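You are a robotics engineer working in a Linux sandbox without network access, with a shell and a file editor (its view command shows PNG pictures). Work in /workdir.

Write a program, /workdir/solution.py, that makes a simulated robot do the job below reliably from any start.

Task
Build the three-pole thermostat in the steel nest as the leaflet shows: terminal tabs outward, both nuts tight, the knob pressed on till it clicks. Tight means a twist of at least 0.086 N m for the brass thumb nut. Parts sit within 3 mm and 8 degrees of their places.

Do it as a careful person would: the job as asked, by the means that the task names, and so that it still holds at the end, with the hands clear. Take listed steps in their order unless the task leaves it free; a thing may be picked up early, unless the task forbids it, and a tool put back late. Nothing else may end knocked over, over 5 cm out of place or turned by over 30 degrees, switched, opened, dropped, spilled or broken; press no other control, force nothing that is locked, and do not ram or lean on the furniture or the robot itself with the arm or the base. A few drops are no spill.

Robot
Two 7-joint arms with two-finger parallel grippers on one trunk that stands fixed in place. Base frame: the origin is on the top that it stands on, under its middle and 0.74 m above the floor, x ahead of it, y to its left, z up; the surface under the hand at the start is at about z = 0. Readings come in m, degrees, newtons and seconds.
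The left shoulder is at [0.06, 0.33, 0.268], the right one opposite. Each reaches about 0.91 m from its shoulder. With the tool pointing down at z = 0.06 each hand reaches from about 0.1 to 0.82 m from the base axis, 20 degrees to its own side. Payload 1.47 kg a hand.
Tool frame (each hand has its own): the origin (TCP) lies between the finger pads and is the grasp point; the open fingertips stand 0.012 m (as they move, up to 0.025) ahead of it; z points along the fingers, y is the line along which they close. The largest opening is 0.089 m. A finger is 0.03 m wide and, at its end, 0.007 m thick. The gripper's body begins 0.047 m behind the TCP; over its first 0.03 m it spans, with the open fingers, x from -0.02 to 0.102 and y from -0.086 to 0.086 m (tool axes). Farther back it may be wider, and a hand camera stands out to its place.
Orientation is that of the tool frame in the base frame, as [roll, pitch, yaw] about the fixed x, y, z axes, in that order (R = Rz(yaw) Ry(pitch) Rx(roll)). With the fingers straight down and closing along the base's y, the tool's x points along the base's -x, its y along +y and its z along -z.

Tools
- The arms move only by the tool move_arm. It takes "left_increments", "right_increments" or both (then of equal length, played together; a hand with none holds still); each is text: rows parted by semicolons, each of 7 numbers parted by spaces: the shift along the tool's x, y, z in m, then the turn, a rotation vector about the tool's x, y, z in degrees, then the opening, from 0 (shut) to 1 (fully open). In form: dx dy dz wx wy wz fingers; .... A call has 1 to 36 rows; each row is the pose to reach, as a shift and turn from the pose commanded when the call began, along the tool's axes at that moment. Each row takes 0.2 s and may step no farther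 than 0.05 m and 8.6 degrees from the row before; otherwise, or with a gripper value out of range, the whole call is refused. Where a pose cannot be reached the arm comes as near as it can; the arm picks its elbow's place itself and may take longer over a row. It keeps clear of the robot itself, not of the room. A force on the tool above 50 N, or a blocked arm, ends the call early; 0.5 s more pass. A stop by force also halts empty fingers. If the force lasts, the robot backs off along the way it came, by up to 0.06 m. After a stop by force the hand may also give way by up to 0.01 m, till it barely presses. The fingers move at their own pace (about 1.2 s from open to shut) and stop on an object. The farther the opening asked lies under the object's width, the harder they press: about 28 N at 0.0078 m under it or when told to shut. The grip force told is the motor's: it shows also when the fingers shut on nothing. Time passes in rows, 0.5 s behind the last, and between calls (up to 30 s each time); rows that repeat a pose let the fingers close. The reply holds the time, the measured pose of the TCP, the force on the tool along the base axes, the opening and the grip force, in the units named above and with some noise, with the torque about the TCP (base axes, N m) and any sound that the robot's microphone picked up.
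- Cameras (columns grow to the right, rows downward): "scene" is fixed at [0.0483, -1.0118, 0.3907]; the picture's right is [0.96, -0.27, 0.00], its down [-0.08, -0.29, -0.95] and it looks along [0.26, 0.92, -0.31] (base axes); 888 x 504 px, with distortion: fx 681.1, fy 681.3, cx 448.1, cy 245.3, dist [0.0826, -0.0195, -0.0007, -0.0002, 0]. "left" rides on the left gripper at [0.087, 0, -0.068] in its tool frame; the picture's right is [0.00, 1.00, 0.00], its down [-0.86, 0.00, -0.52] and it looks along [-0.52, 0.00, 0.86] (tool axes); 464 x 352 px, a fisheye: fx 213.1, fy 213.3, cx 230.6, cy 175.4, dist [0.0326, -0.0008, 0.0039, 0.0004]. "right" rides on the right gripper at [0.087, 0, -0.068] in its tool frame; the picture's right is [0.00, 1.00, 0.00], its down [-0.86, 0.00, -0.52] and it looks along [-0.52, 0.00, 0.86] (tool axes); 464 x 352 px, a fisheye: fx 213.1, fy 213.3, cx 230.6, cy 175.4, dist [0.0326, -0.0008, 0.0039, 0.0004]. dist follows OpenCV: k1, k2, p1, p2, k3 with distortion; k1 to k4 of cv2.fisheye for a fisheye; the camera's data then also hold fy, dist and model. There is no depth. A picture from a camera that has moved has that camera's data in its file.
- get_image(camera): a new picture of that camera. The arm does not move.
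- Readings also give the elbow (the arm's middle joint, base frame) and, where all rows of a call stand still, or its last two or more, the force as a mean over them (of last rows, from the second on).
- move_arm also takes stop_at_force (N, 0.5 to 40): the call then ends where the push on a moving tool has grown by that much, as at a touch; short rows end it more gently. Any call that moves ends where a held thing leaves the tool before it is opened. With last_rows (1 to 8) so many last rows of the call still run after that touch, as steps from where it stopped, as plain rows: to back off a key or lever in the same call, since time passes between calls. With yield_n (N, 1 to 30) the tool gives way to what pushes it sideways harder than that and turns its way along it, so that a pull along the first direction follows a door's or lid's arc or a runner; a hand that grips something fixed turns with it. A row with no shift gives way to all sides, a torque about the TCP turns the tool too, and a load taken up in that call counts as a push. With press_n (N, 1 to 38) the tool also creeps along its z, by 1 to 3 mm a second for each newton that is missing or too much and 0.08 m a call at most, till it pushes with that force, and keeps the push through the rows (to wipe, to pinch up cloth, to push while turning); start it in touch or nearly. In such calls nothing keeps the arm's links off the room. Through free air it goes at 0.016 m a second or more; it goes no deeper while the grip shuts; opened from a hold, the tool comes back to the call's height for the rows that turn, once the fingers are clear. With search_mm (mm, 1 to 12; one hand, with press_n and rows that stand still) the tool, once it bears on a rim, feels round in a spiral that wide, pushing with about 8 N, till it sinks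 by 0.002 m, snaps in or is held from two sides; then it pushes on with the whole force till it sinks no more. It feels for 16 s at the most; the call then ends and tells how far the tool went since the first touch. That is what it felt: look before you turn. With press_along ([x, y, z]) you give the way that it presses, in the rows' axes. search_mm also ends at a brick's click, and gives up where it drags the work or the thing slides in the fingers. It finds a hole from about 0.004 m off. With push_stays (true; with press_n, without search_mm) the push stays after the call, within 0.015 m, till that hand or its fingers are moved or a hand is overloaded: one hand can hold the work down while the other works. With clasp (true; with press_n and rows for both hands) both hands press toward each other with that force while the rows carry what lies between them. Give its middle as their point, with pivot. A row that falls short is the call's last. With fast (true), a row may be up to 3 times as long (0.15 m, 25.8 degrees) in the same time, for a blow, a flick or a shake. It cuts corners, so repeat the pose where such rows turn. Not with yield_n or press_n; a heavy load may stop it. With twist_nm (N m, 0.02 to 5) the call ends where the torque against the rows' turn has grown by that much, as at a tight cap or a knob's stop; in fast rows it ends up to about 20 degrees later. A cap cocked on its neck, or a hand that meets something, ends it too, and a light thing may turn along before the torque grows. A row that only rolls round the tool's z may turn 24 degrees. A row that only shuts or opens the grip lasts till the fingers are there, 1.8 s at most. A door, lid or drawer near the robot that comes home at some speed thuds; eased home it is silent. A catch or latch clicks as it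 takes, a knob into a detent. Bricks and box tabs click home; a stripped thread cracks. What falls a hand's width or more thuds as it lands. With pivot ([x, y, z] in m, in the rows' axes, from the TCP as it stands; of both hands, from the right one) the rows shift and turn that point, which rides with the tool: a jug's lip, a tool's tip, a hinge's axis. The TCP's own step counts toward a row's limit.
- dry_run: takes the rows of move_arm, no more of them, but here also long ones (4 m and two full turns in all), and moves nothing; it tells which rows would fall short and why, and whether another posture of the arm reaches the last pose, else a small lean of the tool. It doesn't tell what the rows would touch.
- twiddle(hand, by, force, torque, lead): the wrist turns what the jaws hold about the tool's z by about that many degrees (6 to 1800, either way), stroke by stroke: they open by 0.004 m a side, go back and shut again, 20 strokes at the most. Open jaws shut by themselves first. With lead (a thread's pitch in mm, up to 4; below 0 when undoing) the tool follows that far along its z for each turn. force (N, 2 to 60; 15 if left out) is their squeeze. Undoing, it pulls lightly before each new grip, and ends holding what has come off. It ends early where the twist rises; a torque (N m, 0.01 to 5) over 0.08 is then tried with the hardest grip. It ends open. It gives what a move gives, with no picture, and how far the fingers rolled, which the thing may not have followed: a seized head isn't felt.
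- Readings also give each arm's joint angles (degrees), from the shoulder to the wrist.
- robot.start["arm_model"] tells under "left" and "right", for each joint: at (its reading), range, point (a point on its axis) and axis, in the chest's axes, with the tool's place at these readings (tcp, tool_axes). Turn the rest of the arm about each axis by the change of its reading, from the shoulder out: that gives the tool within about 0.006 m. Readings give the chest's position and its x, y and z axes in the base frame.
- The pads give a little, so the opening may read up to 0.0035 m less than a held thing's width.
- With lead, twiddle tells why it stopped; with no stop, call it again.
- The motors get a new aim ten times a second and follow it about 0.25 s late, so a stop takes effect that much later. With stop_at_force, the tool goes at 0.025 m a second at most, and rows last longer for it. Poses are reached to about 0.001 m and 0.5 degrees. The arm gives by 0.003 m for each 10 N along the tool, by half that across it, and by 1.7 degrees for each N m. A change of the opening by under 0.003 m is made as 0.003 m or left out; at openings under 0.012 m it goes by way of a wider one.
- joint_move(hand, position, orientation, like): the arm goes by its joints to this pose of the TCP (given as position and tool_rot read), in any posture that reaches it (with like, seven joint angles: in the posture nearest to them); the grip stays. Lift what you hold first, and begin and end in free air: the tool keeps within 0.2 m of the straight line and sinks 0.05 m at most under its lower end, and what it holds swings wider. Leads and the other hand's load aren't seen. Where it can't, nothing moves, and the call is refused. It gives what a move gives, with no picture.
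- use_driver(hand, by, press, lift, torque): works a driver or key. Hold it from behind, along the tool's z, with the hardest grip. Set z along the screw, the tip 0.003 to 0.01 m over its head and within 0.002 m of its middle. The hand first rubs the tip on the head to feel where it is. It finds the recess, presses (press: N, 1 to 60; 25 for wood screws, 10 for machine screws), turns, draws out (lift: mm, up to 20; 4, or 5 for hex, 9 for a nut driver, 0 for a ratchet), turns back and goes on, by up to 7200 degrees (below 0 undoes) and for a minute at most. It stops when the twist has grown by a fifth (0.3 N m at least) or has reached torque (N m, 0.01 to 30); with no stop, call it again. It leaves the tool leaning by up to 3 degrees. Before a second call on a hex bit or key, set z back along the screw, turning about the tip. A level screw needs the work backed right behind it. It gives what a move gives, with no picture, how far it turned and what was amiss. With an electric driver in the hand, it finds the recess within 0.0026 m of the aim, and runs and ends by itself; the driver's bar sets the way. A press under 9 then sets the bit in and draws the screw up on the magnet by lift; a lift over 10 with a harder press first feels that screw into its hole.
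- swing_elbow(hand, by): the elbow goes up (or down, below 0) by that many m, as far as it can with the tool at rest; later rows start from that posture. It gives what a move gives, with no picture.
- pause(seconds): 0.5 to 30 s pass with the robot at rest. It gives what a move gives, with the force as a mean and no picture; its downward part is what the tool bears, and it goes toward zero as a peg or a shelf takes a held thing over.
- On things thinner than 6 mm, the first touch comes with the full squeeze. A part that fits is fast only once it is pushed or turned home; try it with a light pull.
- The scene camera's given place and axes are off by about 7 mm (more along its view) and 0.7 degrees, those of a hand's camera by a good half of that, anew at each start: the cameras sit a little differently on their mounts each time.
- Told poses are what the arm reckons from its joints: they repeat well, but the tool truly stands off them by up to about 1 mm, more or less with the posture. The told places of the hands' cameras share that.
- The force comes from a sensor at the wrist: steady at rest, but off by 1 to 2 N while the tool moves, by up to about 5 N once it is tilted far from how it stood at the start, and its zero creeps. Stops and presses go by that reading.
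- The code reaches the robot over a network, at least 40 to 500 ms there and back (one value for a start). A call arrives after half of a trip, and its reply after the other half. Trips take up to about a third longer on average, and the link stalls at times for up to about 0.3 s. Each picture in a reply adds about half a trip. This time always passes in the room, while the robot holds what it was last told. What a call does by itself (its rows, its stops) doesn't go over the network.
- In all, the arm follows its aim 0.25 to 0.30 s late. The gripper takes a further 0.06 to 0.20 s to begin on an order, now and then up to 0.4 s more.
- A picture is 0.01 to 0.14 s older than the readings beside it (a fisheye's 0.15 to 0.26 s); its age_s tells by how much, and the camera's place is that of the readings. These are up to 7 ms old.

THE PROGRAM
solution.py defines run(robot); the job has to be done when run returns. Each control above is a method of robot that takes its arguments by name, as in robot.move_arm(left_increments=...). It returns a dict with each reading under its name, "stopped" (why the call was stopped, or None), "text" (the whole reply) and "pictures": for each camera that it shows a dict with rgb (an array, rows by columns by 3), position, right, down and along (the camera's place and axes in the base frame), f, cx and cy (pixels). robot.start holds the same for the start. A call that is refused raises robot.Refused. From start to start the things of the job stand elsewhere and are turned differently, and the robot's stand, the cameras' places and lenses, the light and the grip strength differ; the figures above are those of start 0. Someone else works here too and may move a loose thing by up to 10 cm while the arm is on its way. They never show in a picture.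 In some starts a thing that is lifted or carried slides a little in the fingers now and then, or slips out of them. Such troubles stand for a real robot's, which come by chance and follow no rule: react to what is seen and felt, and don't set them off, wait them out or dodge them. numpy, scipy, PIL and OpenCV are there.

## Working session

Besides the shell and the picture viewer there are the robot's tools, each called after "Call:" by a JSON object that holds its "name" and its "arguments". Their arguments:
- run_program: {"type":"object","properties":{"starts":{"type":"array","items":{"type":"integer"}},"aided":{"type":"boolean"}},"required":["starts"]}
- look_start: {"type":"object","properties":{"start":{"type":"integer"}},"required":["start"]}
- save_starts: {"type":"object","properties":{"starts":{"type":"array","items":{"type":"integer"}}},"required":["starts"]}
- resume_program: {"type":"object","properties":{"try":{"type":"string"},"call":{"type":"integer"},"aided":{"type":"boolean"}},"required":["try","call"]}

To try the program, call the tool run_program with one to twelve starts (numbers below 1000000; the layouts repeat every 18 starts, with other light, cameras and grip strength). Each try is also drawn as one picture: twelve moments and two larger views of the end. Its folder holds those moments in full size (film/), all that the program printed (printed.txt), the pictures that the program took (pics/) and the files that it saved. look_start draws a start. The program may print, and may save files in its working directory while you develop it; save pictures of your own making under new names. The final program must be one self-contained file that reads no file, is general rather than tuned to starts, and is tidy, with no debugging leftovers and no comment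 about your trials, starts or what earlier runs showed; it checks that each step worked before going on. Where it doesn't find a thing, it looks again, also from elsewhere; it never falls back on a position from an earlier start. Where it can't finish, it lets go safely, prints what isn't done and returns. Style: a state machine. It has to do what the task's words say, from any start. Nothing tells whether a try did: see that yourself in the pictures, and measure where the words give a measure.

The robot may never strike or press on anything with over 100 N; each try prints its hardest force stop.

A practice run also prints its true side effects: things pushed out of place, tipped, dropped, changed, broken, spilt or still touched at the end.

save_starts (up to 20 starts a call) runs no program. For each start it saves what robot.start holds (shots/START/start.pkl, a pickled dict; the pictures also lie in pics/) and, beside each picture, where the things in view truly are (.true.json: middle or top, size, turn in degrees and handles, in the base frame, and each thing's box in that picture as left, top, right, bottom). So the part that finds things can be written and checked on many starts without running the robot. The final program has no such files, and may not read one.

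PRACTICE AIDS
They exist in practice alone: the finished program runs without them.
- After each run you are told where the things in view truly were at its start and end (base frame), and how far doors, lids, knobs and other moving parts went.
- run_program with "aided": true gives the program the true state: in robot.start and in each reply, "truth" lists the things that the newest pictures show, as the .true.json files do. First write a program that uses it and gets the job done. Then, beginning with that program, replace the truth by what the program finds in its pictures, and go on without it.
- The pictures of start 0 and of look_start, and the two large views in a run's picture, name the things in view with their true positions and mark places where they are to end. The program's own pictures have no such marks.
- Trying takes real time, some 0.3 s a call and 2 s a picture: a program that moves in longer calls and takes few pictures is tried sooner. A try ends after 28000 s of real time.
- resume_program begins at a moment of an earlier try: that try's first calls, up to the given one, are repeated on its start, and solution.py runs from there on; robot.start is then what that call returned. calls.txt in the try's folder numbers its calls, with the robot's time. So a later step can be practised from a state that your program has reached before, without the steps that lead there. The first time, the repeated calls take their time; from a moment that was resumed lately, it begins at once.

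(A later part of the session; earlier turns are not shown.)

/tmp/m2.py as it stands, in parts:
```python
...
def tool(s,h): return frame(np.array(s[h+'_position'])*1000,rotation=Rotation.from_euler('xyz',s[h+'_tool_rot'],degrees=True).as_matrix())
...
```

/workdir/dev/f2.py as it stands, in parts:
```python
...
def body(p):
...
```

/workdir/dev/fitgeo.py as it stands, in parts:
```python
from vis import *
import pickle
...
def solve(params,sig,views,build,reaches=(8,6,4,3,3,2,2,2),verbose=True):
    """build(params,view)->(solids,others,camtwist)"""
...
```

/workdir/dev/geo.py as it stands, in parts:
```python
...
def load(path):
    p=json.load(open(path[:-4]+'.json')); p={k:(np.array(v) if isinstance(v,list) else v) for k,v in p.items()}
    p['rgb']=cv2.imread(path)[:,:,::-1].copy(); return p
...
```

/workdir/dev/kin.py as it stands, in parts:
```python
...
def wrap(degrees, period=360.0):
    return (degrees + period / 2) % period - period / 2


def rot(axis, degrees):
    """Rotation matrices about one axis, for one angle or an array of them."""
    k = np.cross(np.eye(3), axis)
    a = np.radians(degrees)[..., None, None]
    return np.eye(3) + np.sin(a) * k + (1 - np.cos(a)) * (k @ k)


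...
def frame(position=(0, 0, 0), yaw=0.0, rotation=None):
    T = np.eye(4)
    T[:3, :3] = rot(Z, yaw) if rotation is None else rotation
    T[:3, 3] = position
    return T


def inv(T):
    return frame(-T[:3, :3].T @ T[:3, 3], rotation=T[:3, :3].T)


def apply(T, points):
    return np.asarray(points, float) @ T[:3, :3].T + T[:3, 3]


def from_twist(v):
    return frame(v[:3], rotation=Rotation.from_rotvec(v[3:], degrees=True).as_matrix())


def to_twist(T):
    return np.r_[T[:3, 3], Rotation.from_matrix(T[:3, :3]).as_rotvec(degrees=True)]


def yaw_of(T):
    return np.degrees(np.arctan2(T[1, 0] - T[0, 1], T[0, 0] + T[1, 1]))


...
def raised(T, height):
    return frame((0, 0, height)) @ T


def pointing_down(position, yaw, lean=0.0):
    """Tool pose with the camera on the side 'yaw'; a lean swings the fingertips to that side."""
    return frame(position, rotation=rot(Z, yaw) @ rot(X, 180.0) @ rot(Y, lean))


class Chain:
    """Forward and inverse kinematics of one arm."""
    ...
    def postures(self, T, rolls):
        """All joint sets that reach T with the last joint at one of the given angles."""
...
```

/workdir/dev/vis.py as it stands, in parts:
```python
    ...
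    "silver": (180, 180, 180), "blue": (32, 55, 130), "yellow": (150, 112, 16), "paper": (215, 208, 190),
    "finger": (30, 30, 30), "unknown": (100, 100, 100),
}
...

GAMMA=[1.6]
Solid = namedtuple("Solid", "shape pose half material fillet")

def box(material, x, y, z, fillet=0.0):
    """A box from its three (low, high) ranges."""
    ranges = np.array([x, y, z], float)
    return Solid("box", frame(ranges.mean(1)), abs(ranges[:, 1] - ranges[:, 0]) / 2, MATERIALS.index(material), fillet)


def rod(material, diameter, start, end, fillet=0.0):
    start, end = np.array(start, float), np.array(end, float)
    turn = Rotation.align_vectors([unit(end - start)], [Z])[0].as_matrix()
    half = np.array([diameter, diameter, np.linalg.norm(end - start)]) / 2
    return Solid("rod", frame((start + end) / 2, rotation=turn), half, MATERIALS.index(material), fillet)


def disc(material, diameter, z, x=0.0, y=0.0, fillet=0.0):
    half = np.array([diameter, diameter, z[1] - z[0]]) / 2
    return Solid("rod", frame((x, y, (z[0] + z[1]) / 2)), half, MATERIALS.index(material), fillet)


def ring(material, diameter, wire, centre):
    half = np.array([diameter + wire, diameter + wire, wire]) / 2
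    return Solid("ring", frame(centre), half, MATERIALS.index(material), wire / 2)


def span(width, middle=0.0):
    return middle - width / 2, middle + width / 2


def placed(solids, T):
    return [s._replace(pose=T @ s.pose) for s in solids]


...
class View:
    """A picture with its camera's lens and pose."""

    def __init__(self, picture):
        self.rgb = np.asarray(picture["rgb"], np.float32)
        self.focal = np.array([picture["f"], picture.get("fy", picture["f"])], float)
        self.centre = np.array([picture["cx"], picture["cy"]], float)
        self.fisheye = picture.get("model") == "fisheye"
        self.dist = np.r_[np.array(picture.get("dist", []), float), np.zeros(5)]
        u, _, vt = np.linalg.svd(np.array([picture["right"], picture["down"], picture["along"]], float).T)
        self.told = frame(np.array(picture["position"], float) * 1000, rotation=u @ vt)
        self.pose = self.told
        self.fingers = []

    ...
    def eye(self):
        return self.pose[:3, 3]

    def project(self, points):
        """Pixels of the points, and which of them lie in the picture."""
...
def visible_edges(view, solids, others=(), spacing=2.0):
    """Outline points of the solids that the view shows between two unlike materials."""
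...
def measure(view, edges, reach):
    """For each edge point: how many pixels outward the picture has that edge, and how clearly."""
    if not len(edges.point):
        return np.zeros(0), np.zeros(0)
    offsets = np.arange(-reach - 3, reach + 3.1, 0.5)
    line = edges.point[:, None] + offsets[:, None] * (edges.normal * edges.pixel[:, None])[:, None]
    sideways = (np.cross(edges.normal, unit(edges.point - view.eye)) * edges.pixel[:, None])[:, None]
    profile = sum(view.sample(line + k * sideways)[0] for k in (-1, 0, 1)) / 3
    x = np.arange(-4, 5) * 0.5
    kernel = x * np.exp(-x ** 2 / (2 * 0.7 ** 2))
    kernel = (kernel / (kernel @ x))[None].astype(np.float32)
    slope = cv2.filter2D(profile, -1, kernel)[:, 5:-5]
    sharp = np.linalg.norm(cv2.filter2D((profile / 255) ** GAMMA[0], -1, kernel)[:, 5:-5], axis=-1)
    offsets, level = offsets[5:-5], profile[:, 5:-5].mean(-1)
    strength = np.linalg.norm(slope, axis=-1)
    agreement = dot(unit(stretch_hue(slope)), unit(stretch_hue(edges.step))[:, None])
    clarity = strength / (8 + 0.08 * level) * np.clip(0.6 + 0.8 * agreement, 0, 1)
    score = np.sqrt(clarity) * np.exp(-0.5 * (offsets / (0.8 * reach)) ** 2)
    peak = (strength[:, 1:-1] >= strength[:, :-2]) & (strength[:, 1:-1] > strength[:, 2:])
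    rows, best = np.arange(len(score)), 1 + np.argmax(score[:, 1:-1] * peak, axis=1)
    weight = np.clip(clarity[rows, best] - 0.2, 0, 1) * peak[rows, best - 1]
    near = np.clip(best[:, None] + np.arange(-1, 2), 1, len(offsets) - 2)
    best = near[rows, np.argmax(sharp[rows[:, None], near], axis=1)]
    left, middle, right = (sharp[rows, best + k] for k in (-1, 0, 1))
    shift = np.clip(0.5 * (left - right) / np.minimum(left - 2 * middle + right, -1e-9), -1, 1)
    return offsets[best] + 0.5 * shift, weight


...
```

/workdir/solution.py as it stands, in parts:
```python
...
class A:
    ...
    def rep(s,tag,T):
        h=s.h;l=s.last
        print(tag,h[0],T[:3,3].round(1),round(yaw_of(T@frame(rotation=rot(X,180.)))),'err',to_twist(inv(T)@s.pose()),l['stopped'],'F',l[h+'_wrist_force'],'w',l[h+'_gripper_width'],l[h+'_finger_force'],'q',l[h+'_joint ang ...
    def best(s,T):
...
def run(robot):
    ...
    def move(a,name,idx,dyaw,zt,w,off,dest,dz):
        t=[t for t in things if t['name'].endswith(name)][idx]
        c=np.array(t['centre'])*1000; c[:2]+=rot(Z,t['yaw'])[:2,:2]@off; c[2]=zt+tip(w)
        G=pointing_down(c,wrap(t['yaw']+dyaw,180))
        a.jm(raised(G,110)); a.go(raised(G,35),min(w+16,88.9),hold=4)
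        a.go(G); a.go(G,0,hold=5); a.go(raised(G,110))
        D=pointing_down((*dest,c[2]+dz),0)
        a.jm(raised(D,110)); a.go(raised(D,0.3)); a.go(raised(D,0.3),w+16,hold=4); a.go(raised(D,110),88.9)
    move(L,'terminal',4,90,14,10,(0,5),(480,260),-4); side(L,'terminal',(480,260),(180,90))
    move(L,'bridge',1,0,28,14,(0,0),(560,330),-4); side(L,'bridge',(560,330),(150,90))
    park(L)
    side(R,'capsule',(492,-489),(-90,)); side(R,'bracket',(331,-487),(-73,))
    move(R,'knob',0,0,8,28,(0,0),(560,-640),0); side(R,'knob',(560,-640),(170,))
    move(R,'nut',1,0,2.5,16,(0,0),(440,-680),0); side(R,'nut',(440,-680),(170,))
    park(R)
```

```bash
cd /workdir/dev; mkdir -p old; cp vis.py kin.py old/; python - <<'E'
s=open('vis.py').read()
s=s.replace('GAMMA=[1.6]\n','').replace('GAMMA[0]','1.6')
s=s.replace('''    def __init__(self, picture):
''','''    def __init__(self, picture):
''')
s=s.replace('''        self.told = frame(np.array(picture["position"], float) * 1000, rotation=u @ vt)
        self.pose = self.told
''','''        self.pose = frame(np.array(picture["position"], float) * 1000, rotation=u @ vt)
        self.tool = None
''')
s+='''

Fit = namedtuple("Fit", "pose quality count")


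def leverage(edges, about):
    """How many pixels each edge point moves for a twist (mm, degrees) in the frame 'about'."""
    normal, arm = edges.normal @ about[:3, :3], apply(inv(about), edges.point)
    return np.hstack([normal, np.radians(np.cross(arm, normal))]) / edges.pixel[:, None]


def robust_step(lever, offset, weight, slack, so_far, scale):
    """The step that best explains the offsets, held toward the start by the slack of each unknown."""
    stiffness, step = 1 / np.square(slack), np.zeros(len(slack))
    for _ in range(8):
        w = weight / (1 + ((offset - lever @ step) / scale) ** 2) / 0.5
        step = np.linalg.solve(lever.T @ (lever * w[:, None]) + np.diag(stiffness),
                               lever.T @ (w * offset) - stiffness * so_far)
    return step


def fit(views, solids, pose, slack, others=(), about=None, reaches=(9, 6, 4, 3, 2, 2)):
    """Move a model, by a twist in the frame 'about', till its outline lies on the pictures' edges."""
    about = frame(pose[:3, 3]) if about is None else about
    local, twist = inv(about) @ pose, np.zeros(6)
    for reach in reaches:
        moved = about @ from_twist(twist)
        edges = [visible_edges(view, placed(solids, moved @ local), others) for view in views]
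        offset, weight = np.hstack([measure(view, e, reach) for view, e in zip(views, edges)])
        lever = np.vstack([leverage(e, moved) for e in edges])
        step = robust_step(lever, offset, weight, slack, twist, 0.25 * reach)
        twist += step
    matched = (weight > 0.1) & (abs(offset - lever @ step) < 1.0)
    return Fit(about @ from_twist(twist) @ local, matched.sum() / max(len(matched), 1), matched.sum())
'''
open('vis.py','w').write(s)
E
sed -i 's/^from vis import \*/import sys; sys.path.insert(0,"\/workdir\/dev\/old")\nfrom vis import */' fitgeo.py
cat > parts.py <<'E'
from vis import *
from itertools import product

SIDES = (1, -1)
NEST_TOP, BODY_TOP, POCKET_FLOOR, PILLAR_TOP, STUD_TOP = 12.0, 15.0, 8.0, 60.6, 72.0
PITCH, PILLAR_X = 19.0, 35.0


def hole(diameter, z, x=0.0):
    return disc("hole", diameter, (z, z + 0.02), x)


def nest_model():
    solids = [box("steel", span(128), span(89.1), (10, 12), 0.9), box("unknown", span(127.9), span(89), (0, 11))]
    for x, y in product(SIDES, SIDES):
        solids += [box("black", (27.5 * x, 47.5 * x), (27.4 * y, 33.5 * y), (12, 19.1), 1.45),
                   box("black", (41.4 * x, 47.5 * x), (13.5 * y, 33.5 * y), (12, 19.1), 1.45),
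                   disc("black", 7, (12, 13), 57 * x, 37 * y)]
    return solids


def body_model():
    solids = [box("ceramic", span(82), span(54), (14.9, 15)), box("unknown", span(81.9), span(53.9), (0, 14.9))]
    for x in (-PITCH, 0, PITCH):
        solids += [box("hole", span(10.6, x), span(10.6, PITCH * y), (15, 15.02)) for y in SIDES]
        solids += [box("hole", span(12.6, x), span(14.6), (15, 15.02))]
    for x in (-PILLAR_X, PILLAR_X):
        solids += [disc("steel", 8.5, (15, PILLAR_TOP), x), disc("steel", 5, (PILLAR_TOP, STUD_TOP), x, fillet=0.8)]
    return solids


def terminal_model():
    return [box("brass", span(9.4), span(9.4), (0, 17.8), 1.2), box("brass", span(6.1), (-14.9, -4), (7.8, 8.6)),
            disc("silver", 4.4, (17.5, 18.2))]


def bridge_model():
    return [box("brown", span(12), span(14), (0, 30.8), 1.3), box("copper", span(7.9), span(45.8), (19.5, 20.5)),
            *(disc("silver", 4.6, (20.5, 21), y=PITCH * y) for y in SIDES)]


def yoke_model():
    return [box("white", span(86), span(24), (0, 8.8), 0.3), hole(17, 8.8), *(hole(9.8, 8.8, 35 * x) for x in SIDES)]


def capsule_model():
    return [disc("steel", 32.1, (4, 13.3), fillet=0.5), disc("brass", 8, (13.3, 16.3), fillet=0.5),
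            disc("unknown", 15, (0, 4)), ring("copper", 93.8, 2.6, (0, 0, 7.2)),
            rod("copper", 4.6, (-25.3, 50.6, 8), (25, 50.6, 8), 0.5), rod("copper", 1.8, (0.7, 16, 6), (3, 45, 6))]


def bracket_model():
    return [box("steel", span(86), span(39.6), (6, 8), 0.3), disc("brass", 12.8, (8, 14)),
            disc("brass", 6.1, (14, 31.5), fillet=0.5), *(hole(5.9, 8, 35 * x) for x in SIDES),
            *(box("unknown", span(85.8), (18 * y, 19.7 * y), (0, 6)) for y in SIDES)]


def nut_model():
    return [disc("brass", 15.3, (0, 9.8), fillet=0.3), hole(5.7, 9.8)]


def knob_model():
    return [disc("black", 40.3, (0, 2.5), fillet=0.3), disc("black", 28.2, (2.5, 18.3), fillet=1.4),
            disc("silver", 20.1, (17.5, 19))]


def fingertip(opening):
    """How far the fingertips stand ahead of the TCP."""
    return np.sqrt(55 ** 2 - (opening / 2 - 9) ** 2) - 30.04


def finger_model(opening):
    end, solids = fingertip(opening) - 2.0, []
    for s in SIDES:
        y = opening / 2
        solids += [box("finger", span(28.2), (s * y, s * (y + 3)), (end - 37, end + 0.76), 0.2),
                   box("finger", span(33), (s * (y + 1.54), s * (y + 7.14)), (end - 38, end), 0.5),
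                   box("finger", span(17.6), (s * (y + 4), s * (y + 14)), (end - 40, end - 9.6), 0.5)]
    return solids


def knuckle_model(opening):
    inner, end = opening / 2 - (5 if opening > 60 else 0), fingertip(opening) - 33
    return [box("unknown", (-40, 38), span(150), (-150, -47)),
            *(box("unknown", span(34), (s * inner, s * (opening / 2 + 45)), (-60, end)) for s in SIDES)]
E
sed -i 's/"finger": (30, 30, 30), "unknown"/"white": (190, 185, 172), "finger": (30, 30, 30), "unknown"/' vis.py
cat > arm.py <<'E'
from parts import *

FULL_OPENING = 88.9


class Link:
    """The robot and its newest readings."""

    def __init__(self, robot):
        self.robot, self.latest = robot, robot.start

    def call(self, control, **arguments):
        self.latest = getattr(self.robot, control)(**arguments)
        return self.latest["stopped"]


class Arm:
    """One arm with its gripper and camera."""

    def __init__(self, link, name):
        start = link.robot.start
        self.link, self.name, self.opening = link, name, FULL_OPENING
        self.chain = Chain(start["arm_model"][name], np.array(start["chest position"]) * 1000)
        self.mount = inv(self.pose) @ View(start["pictures"][name]).pose

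    def reading(self, key):
        return np.array(self.link.latest[f"{self.name}_{key}"], float)

    @property
    def pose(self):
        turn = Rotation.from_euler("xyz", self.reading("tool_rot"), degrees=True)
        return frame(self.reading("position") * 1000, rotation=turn.as_matrix())

    @property
    def width(self):
        return float(self.reading("gripper_width")) * 1000

    def follow(self, poses, **options):
        """Play the poses as rows; returns why the motion was stopped, or None."""
        for first in range(0, len(poses), 36):
            back = inv(self.pose)
            rows = [np.r_[to_twist(back @ T) * (1e-3, 1e-3, 1e-3, 1, 1, 1), self.opening / FULL_OPENING]
                    for T in poses[first:first + 36]]
            text = ";".join(" ".join(f"{value:.5f}" for value in row) for row in rows)
            stopped = self.link.call("move_arm", **{f"{self.name}_increments": text}, **options)
            if stopped:
                return stopped
        return None

    def go(self, target, step=40.0, hold=0, **options):
        """Move the tool straight to the target and stay there for some rows."""
        return self.follow(line(self.pose, target, step) + [target] * hold, **options)

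    def grip(self, opening):
        self.opening = float(np.clip(opening, 0, FULL_OPENING))
        self.follow([self.pose] * 3)

    def swing(self, target, posture):
        """Go to the target by the joints; returns why that failed, or None."""
        angles = Rotation.from_matrix(target[:3, :3]).as_euler("xyz", degrees=True)
        try:
            return self.link.call("joint_move", hand=self.name, position=list(target[:3, 3] / 1000),
                                  orientation=list(angles), like=[float(q) for q in posture])
        except self.link.robot.Refused as refusal:
            return str(refusal)

    def look(self):
        view = View(self.link.robot.get_image(camera=self.name)["pictures"][self.name])
        view.tool, view.opening = self.pose, self.width
        view.pose = view.tool @ self.mount
        view.fingers = placed(finger_model(self.width) + knuckle_model(self.width), view.tool)
        return view


def line(start, end, step):
    twist = to_twist(inv(start) @ end)
    count = int(max(1, np.ceil(np.linalg.norm(twist[:3]) / step), np.ceil(np.linalg.norm(twist[3:]) / 7.5)))
    return [start @ from_twist(twist * k / count) for k in range(1, count + 1)]
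E
cat > build.py <<'E'
import sys,re
mods=sys.argv[1:]
imports=[];body=[]
for m in mods:
    lines=open(f'/workdir/dev/{m}.py').read().split('\n'); keep=[]
    for l in lines:
        if re.match(r'from \w+ import \*',l): continue
        if re.match(r'(import |from \S+ import )',l):
            if l not in imports: imports.append(l)
            continue
        keep.append(l)
    body.append('\n'.join(keep).strip('\n'))
open('/workdir/solution.py','w').write('\n'.join(imports)+'\n\n'+'\n\n\n'.join(body)+'\n')
E
cat > dbg.py <<'E'
from arm import *
import pickle
np.set_printoptions(precision=2,suppress=True,linewidth=190)
COUNT=[0]
def keep(view,name,**extra):
    COUNT[0]+=1
    d=dict(view.__dict__); d['rgb']=view.rgb.astype(np.uint8); d['fingers']=[tuple(s) for s in view.fingers]; d.update(extra)
    pickle.dump(d,open('%03d_%s.pkl'%(COUNT[0],name),'wb'))
def restore(path):
    d=pickle.load(open(path,'rb')); v=View.__new__(View); v.__dict__.update(d); v.rgb=v.rgb.astype(np.float32); v.fingers=[Solid(*s) for s in v.fingers]; return v
def overlay(v,solids,others=(),n=480):
    E=visible_edges(v,solids,others); s,wt=measure(v,E,2)
    px,_=v.project(E.point if len(s) else np.array([x.pose[:3,3] for x in solids]))
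    lo=px.min(0)-10; hi=px.max(0)+10; zoom=n/max(hi-lo); lo=(lo+hi)/2-n/zoom/2
    im=cv2.warpAffine(v.rgb,np.array([[1/zoom,0,lo[0]],[0,1/zoom,lo[1]]]),(n,n),flags=cv2.INTER_CUBIC|cv2.WARP_INVERSE_MAP)
    im=(255*(im.clip(0,255)/255)**0.7).astype(np.uint8)
    for i,a in enumerate((px-lo)*zoom if len(s) else []):
        cv2.circle(im,(int(a[0]*16),int(a[1]*16)),16,(0,255,255) if abs(s[i])<1 and wt[i]>0.1 else (255,0,0),-1,cv2.LINE_AA,4)
    return np.ascontiguousarray(im[::-1,::-1,::-1])
E
cat > exp1.py <<'E'
from dbg import *
def best(a,T):
    q=a.chain.postures(T,np.arange(-171,172,1.))
    cost=abs(q[:,2])+abs(q[:,4])+3*np.maximum(abs(q[:,6])-150,0)+np.maximum(abs(q[:,0])-100,0)*2
    return q[np.argmin(cost)]
def jm(a,T):
    r=a.swing(T,best(a,T))
    if r: print('SWING',r)
def rel(a,T):
    d=T[:3,3]-a.chain.shoulder
    return wrap(yaw_of(T@frame(rotation=rot(X,180.)))-np.degrees(np.arctan2(d[1],d[0])))
def polar(a,T):
    S=a.chain.shoulder; A=a.pose
    def co(T):
        d=T[:3,3]-S; return np.array([np.hypot(d[0],d[1]),np.degrees(np.arctan2(d[1],d[0])),T[2,3],rel(a,T)])
    c0,c1=co(A),co(T); n=int(max(np.linalg.norm(T[:3,3]-A[:3,3])/30,abs(c1[1]+c1[3]-c0[1]-c0[3])/7,1))+1
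    P=[]
    for k in range(1,n+1):
        r,b,z,y=c0+(c1-c0)*k/n
        P.append(pointing_down((S[0]+r*np.cos(np.radians(b)),S[1]+r*np.sin(np.radians(b)),z),b+y))
    r=a.follow(P+[T])
    if r: print('CARRY',r)
def calibrate(a,nestT):
    views=[]
    for w in (88.9,56,24):
        a.grip(w); views.append(a.look()); keep(views[-1],'cal')
    m0=a.mount.copy(); tw_=np.zeros(6)
    for reach in (14,10,7,5,4,3,2,2):
        L=[];O=[]
        for v in views:
            v.pose=v.tool@m0@from_twist(tw_); v.fingers=placed(knuckle_model(v.opening),v.tool)
            e=visible_edges(v,placed(finger_model(v.opening),v.tool),placed(nest_model(),nestT))
            O.append(measure(v,e,reach)); L.append(-leverage(e,v.pose))
        o,w=np.hstack(O); tw_+=robust_step(np.vstack(L),o,w,[4,4,4,.3,.3,.3],tw_,0.25*reach)
    a.mount=m0@from_twist(tw_); print('cal',a.name,tw_,np.mean(abs(o)<1),len(o))
def st(a,tag,seat=None,hand=None):
    s='' if seat is None else 'at %s'%to_twist(inv(seat)@a.pose@hand)
    print('  ',tag,s,'F',a.reading('wrist_force'),'T',a.reading('wrist_torque'),'w %.1f'%a.width,'|',a.link.latest['stopped'], 't',a.link.latest['time'])
def extra(a):
    print('      ',[l for l in a.link.latest['text'].split('\n') if not l.startswith(('left_','right_','chest','time','truth'))])
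def run(robot):
    link=Link(robot); L,R=Arm(link,'left'),Arm(link,'right')
    things=robot.start['truth']
    def truth(name,i=0,off=(0,0)):
        t=[t for t in things if t['name'].endswith(name)][i]
        return frame((t['centre'][0]*1000,t['centre'][1]*1000,t['foot_top_z'][0]*1000),t['yaw'])@frame((*off,0))
    def park(a): a.opening=88.9; jm(a,pointing_down((330,a.chain.shoulder[1]*1.1,260),0))
    N=frame((329.6,-150.3,0),-90); world=placed(nest_model(),N)
    park(L);park(R)
    for a in (R,L):
        jm(a,pointing_down((340,-150,120),0)); a.go(pointing_down((340,-150,50),0),hold=2); calibrate(a,N); a.go(raised(a.pose,80))
        if a is R: park(a)
    def place(a,name,model,P,width,tipz,seat,entry,off=0,axis=0,sym=(0,),floor=None,err=(0,0),margin=14,release=3.5,fixture=None,stop=0):
        opts=[]
        for flip in (0,180):
            for s in sym:
                G=frame(rotation=rot(Z,axis))@pointing_down((off*(1 if s==0 else -1),0,tipz+fingertip(width)),flip)
                S=seat@frame(yaw=s)
                opts.append((max(abs(rel(a,P@G)),abs(rel(a,S@G))),G,S))
        _,G,seat=min(opts,key=lambda o:o[0])
        others=[] if floor is None else placed([box(floor,span(120),span(120),(-4,0))],P)
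        a.opening=min(88.9,width+margin)
        up=max(s.pose[2,3]+s.half[2] for s in model)-tipz+12
        jm(a,raised(P@G,110)); a.go(raised(P@G,up),hold=3)
        v=a.look(); f=fit([v],model,P,[3,3,0.2,.1,.1,4],others); keep(v,name+'_pre',P=f.pose)
        print(name,'pre',to_twist(inv(P)@f.pose),'q %.2f %d'%(f.quality,f.count)); P=f.pose
        a.go(raised(P@G,3)); a.go(P@G,hold=1); a.grip(0); hand=inv(a.pose)@P; st(a,'grip')
        a.go(raised(a.pose,105-P[2,3])); H=seat@inv(hand); polar(a,raised(H,110-seat[2,3]))
        a.go(raised(H,entry+6),hold=2)
        for k in range(2):
            v=a.look()
            f=fit([v],model,v.tool@hand,[2,.5,.5,.3,2,.6],world,about=v.tool@frame((0,0,fingertip(width)-3)))
            h2=inv(v.tool)@f.pose
            fm,fT,rest=fixture
            g=fit([v],fm,fT,[2,2,.5,.15,.15,1],rest+placed(model,f.pose)); keep(v,name+'_hover',P=f.pose,F=g.pose)
            print('   hand',to_twist(h2@inv(hand)),'q %.2f %d'%(f.quality,f.count),'fix',to_twist(inv(fT)@g.pose),'q %.2f %d'%(g.quality,g.count))
            S=g.pose@inv(fT)@seat
            a.go(raised(frame((*err,0))@S@inv(h2),entry+2.5),hold=2)
        hand=h2; seat=S; st(a,'hover',seat,hand)
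        a.go(raised(frame((*err,0))@seat@inv(hand),stop-2),step=1.5,stop_at_force=3); st(a,'down',seat,hand)
        z=(inv(seat)@a.pose@hand)[2,3]
        if z>stop+2 and name!='nut':
            a.follow([a.pose]*3,press_n=8,search_mm=3); st(a,'search',seat,hand); extra(a)
        if name=='nut':
            for k in range(6):
                link.call('twiddle',hand=a.name,by=1800,lead=0.8,torque=0.11); st(a,'twiddle',seat,hand); extra(a)
                if k and link.latest['stopped']: break
        if name=='knob':
            a.follow([a.pose]*10,press_n=35); st(a,'press',seat,hand); extra(a)
        a.grip(width+release); st(a,'open',seat,hand)
        a.go(raised(a.pose,25),hold=2); v=a.look(); f=fit([v],model,seat,[.4,.4,3,1,1,2],world); keep(v,name+'_done',P=f.pose)
        print('   done',to_twist(inv(seat)@f.pose),'q %.2f %d'%(f.quality,f.count))
        a.go(raised(a.pose,max(1,135-a.pose[2,3]))); return seat
    B=place(L,'body',body_model(),truth('body'),54,7,raised(N,12),7,sym=(0,180),fixture=(nest_model(),N,[]),release=10)
    B=B if abs(wrap(yaw_of(B)-yaw_of(N)))<90 else B@frame(yaw=180)
    base=list(world); world+=placed(body_model(),B); rest=list(base)
    k=0
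    errs=[(0,0),(0,0),(0,1),(1,0),(0,0),(-1,1.2)]
    for x in (-19,19,0):
        for y in (-19,19):
            seat=B@frame((x,y,POCKET_FLOOR),0 if y<0 else 180)
            S=place(L,'terminal',terminal_model(),truth('terminal',k,(0,5)),10,12,seat,7,off=-7*np.sign(x)*(1 if y<0 else -1),floor='blue',err=errs[k],fixture=(body_model(),B,rest)); k+=1
            world+=placed(terminal_model(),seat); rest+=placed(terminal_model(),seat)
    for k,x in enumerate((0,19,-19)):
        seat=B@frame((x,0,POCKET_FLOOR))
        place(L,'bridge',bridge_model(),truth('bridge',k),14,23,seat,7,off=5*np.sign(x),sym=(0,180),floor='yellow',err=[(0,0),(0,0),(1,1)][k],fixture=(body_model(),B,rest))
        world+=placed(bridge_model(),seat); rest+=placed(bridge_model(),seat)
    park(L)
    seat=B@frame((0,0,39)); place(R,'yoke',yoke_model(),truth('yoke'),24,2,seat,33,sym=(0,180),fixture=(body_model(),B,rest),release=8)
    world+=placed(yoke_model(),seat); rest+=placed(yoke_model(),seat)
    seat=B@frame((0,0,44)); place(R,'capsule',capsule_model(),truth('capsule',0,(0,-3)),32.4,8.5,seat,4,fixture=(body_model(),B,rest),release=6)
    world+=placed(capsule_model(),seat); rest+=placed(capsule_model(),seat)
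    seat=B@frame((0,0,54.6)); place(R,'bracket',bracket_model(),truth('bracket'),40,2,seat,11.4,sym=(0,180),fixture=(body_model(),B,rest),release=8)
    world+=placed(bracket_model(),seat); rest+=placed(bracket_model(),seat); K=seat
    for k,x in enumerate((35,-35)):
        seat=B@frame((x,0,62.6)); P=truth('nut',k); P[:3,:3]=np.eye(3)
        place(R,'nut',nut_model(),P,16,3,seat,9.4,fixture=(bracket_model(),K,world[:-len(bracket_model())]),release=8)
    P=truth('knob'); P[:3,:3]=np.eye(3)
    seat=K@frame((0,0,18)); place(R,'knob',knob_model(),P,28,6,seat,13.5,fixture=(bracket_model(),K,world[:-len(bracket_model())]),release=10)
    park(R)
E
python build.py kin vis parts arm dbg exp1; cd ..; python -c "import solution"
```

```text
(no output)
```

Call:
{"name": "run_program", "arguments": {"starts": [0], "aided": true}}

```text
start 0: the program ran to its end; ended at 981 s after 328 calls; force stops 1, the hardest at 50 N; side effects: none; picture: runs/007_start0/film.png
truly, at the start (base frame, m): ceramic switch body middle [0.222, 0.233, 0.036], turned -124.0 degrees; brass terminal middle [0.195, 0.076, 0.013], turned -107.0 degrees; brass terminal middle [0.185, 0.032, 0.013], turned -102.0 degrees; brass terminal middle [0.176, -0.011, 0.013], turned -97.0 degrees; brass terminal middle [0.24, 0.065, 0.013], turned -107.0 degrees; brass terminal middle [0.23, 0.022, 0.013], turned -102.0 degrees; brass terminal middle [0.221, -0.021, 0.013], turned -97.0 degrees; contact bridge middle [0.404, 0.064, 0.02], turned -59.0 degrees; contact bridge middle [0.425, 0.025, 0.02], turned -63.0 degrees; contact bridge middle [0.445, -0.013, 0.02], turned -67.0 degrees; pusher yoke middle [0.222, -0.238, 0.005], turned 136.0 degrees; sensor capsule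 middle [0.492, -0.486, 0.008], turned -2.0 degrees; spindle bracket middle [0.331, -0.487, 0.016], turned -163.0 degrees; brass thumb nut middle [0.334, -0.254, 0.005], turned 84.0 degrees; brass thumb nut middle [0.395, -0.363, 0.005], turned 162.0 degrees; dial knob middle [0.413, -0.23, 0.01], turned 33.0 degrees
truly, at the end (base frame, m): ceramic switch body middle [0.33, -0.15, 0.048], turned 90.0 degrees; brass terminal middle [0.306, -0.131, 0.029], turned -89.0 degrees; brass terminal middle [0.354, -0.131, 0.029], turned 90.0 degrees; brass terminal middle [0.307, -0.169, 0.029], turned -90.0 degrees; brass terminal middle [0.355, -0.169, 0.029], turned 91.0 degrees; brass terminal middle [0.306, -0.15, 0.029], turned -90.0 degrees; brass terminal middle [0.354, -0.15, 0.029], turned 90.0 degrees; contact bridge middle [0.331, -0.15, 0.036], turned -89.0 degrees; contact bridge middle [0.331, -0.169, 0.035], turned -90.0 degrees; contact bridge middle [0.33, -0.131, 0.035], turned -90.0 degrees; pusher yoke middle [0.331, -0.15, 0.055], turned -89.0 degrees; sensor capsule middle [0.333, -0.151, 0.064], turned -89.0 degrees; spindle bracket middle [0.331, -0.15, 0.084], turned -90.0 degrees; brass thumb nut middle [0.33, -0.185, 0.081], turned -66.0 degrees; brass thumb nut middle [0.33, -0.115, 0.081], turned 63.0 degrees; dial knob middle [0.331, -0.15, 0.099], turned -58.0 degrees
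topped in row 7 (right hand): the force on the tool changed by as much as was asked; the commanded pose now lies on the row's line, as far along as the tool got t 762.2
   twiddle at [ -1.28   0.39   3.16   0.01   0.4  -70.72] F [-0.3  0.1 -0.3] T [-0.01 -0.05  0.  ] w 24.0 | None t 823.0
       ['stops so far: 1, the hardest at 50 N', 'fingers rolled: 970.0', 'strokes: 6']
   twiddle at [ -1.72   0.62   1.07  -0.09   0.99 -71.32] F [-0.4 -0.2 -0.1] T [ 0.04 -0.06 -0.01] w 24.0 | None t 883.1
       ['stops so far: 1, the hardest at 50 N', 'fingers rolled: 900.0', 'strokes: 6']
   twiddle at [-1.67 -0.54 -0.03  0.09  1.06 41.58] F [-0.5 -0.1 -0.4] T [ 0.02 -0.08 -0.01] w 24.0 | the twist at the wrist rose to the torque asked for t 919.4
       ['stops so far: 1, the hardest at 50 N', 'fingers rolled: 297.0', 'strokes: 4', 'stopped: the twist at the wrist rose to the torque asked for']
   open at [-1.67 -0.54 -0.03  0.09  1.06 41.58] F [-0.5 -0.1 -0.4] T [ 0.02 -0.08 -0.01] w 24.0 | None t 921.0
   done [-0.25  0.26 -0.24  0.07 -0.01 -0.  ] q 0.95 58
knob pre [ 0.2   0.72  0.    0.01 -0.    0.  ] q 0.94 117
   grip  F [-0.4 -0.4 -0.2] T [ 0.07 -0.06  0.  ] w 27.6 | None t 934.9
   hand [-0.61  0.18  0.32 -0.02  0.15  0.  ] q 0.98 85 fix [-0.67 -0.48  0.18  0.   -0.02 -0.15] q 0.68 50
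   hand [-0.57  0.17  0.28 -0.04  0.22  0.  ] q 0.92 80 fix [-0.74 -0.1   0.22  0.   -0.03 -0.3 ] q 0.69 49
   hover at [ 0.66 -0.15 16.21  0.22  0.29  0.36] F [-0.4  0.  -0.4] T [ 0.01 -0.07 -0.01] w 27.6 | None t 946.9
   down at [ 0.34  0.13  3.61  0.12 -0.21 -0.14] F [-0.3 -0.4  0.3] T [ 0.04 -0.02  0.  ] w 27.6 | stopped in row 11 (right hand): the force on the tool changed by as much as was asked; the commanded pose now lies on the row's line, as far along as the tool got t 950.0
   search at [ 0.99 -0.62  3.01  0.02  0.09  0.36] F [-4.1 -0.5  8.6] T [ 0.01 -0.04 -0.01] w 27.6 | None t 967.7
       ["right joints allow a turn about the tool's z of: [100.0, -340.0]", 'the right tool went since the first touch: [-0.0008, -0.0007, -0.0003]', 'stops so far: 1, the hardest at 50 N']
   press at [-0.21  0.64  0.21  0.12  0.09 -0.14] F [-12.8  -6.8  35.9] T [-0.1   0.18  0.01] w 27.6 | None t 970.7
       ["right joints allow a turn about the tool's z of: [100.0, -340.0]", 'stops so far: 1, the hardest at 50 N']
   open at [-0.01  0.44  0.61  0.12  0.09 -0.14] F [-0.5 -0.3 -0.4] T [ 0.05 -0.08  0.  ] w 37.6 | None t 973.6
   done [ 0.15  0.54  2.99  0.24  0.32 -0.  ] q 0.93 106
```

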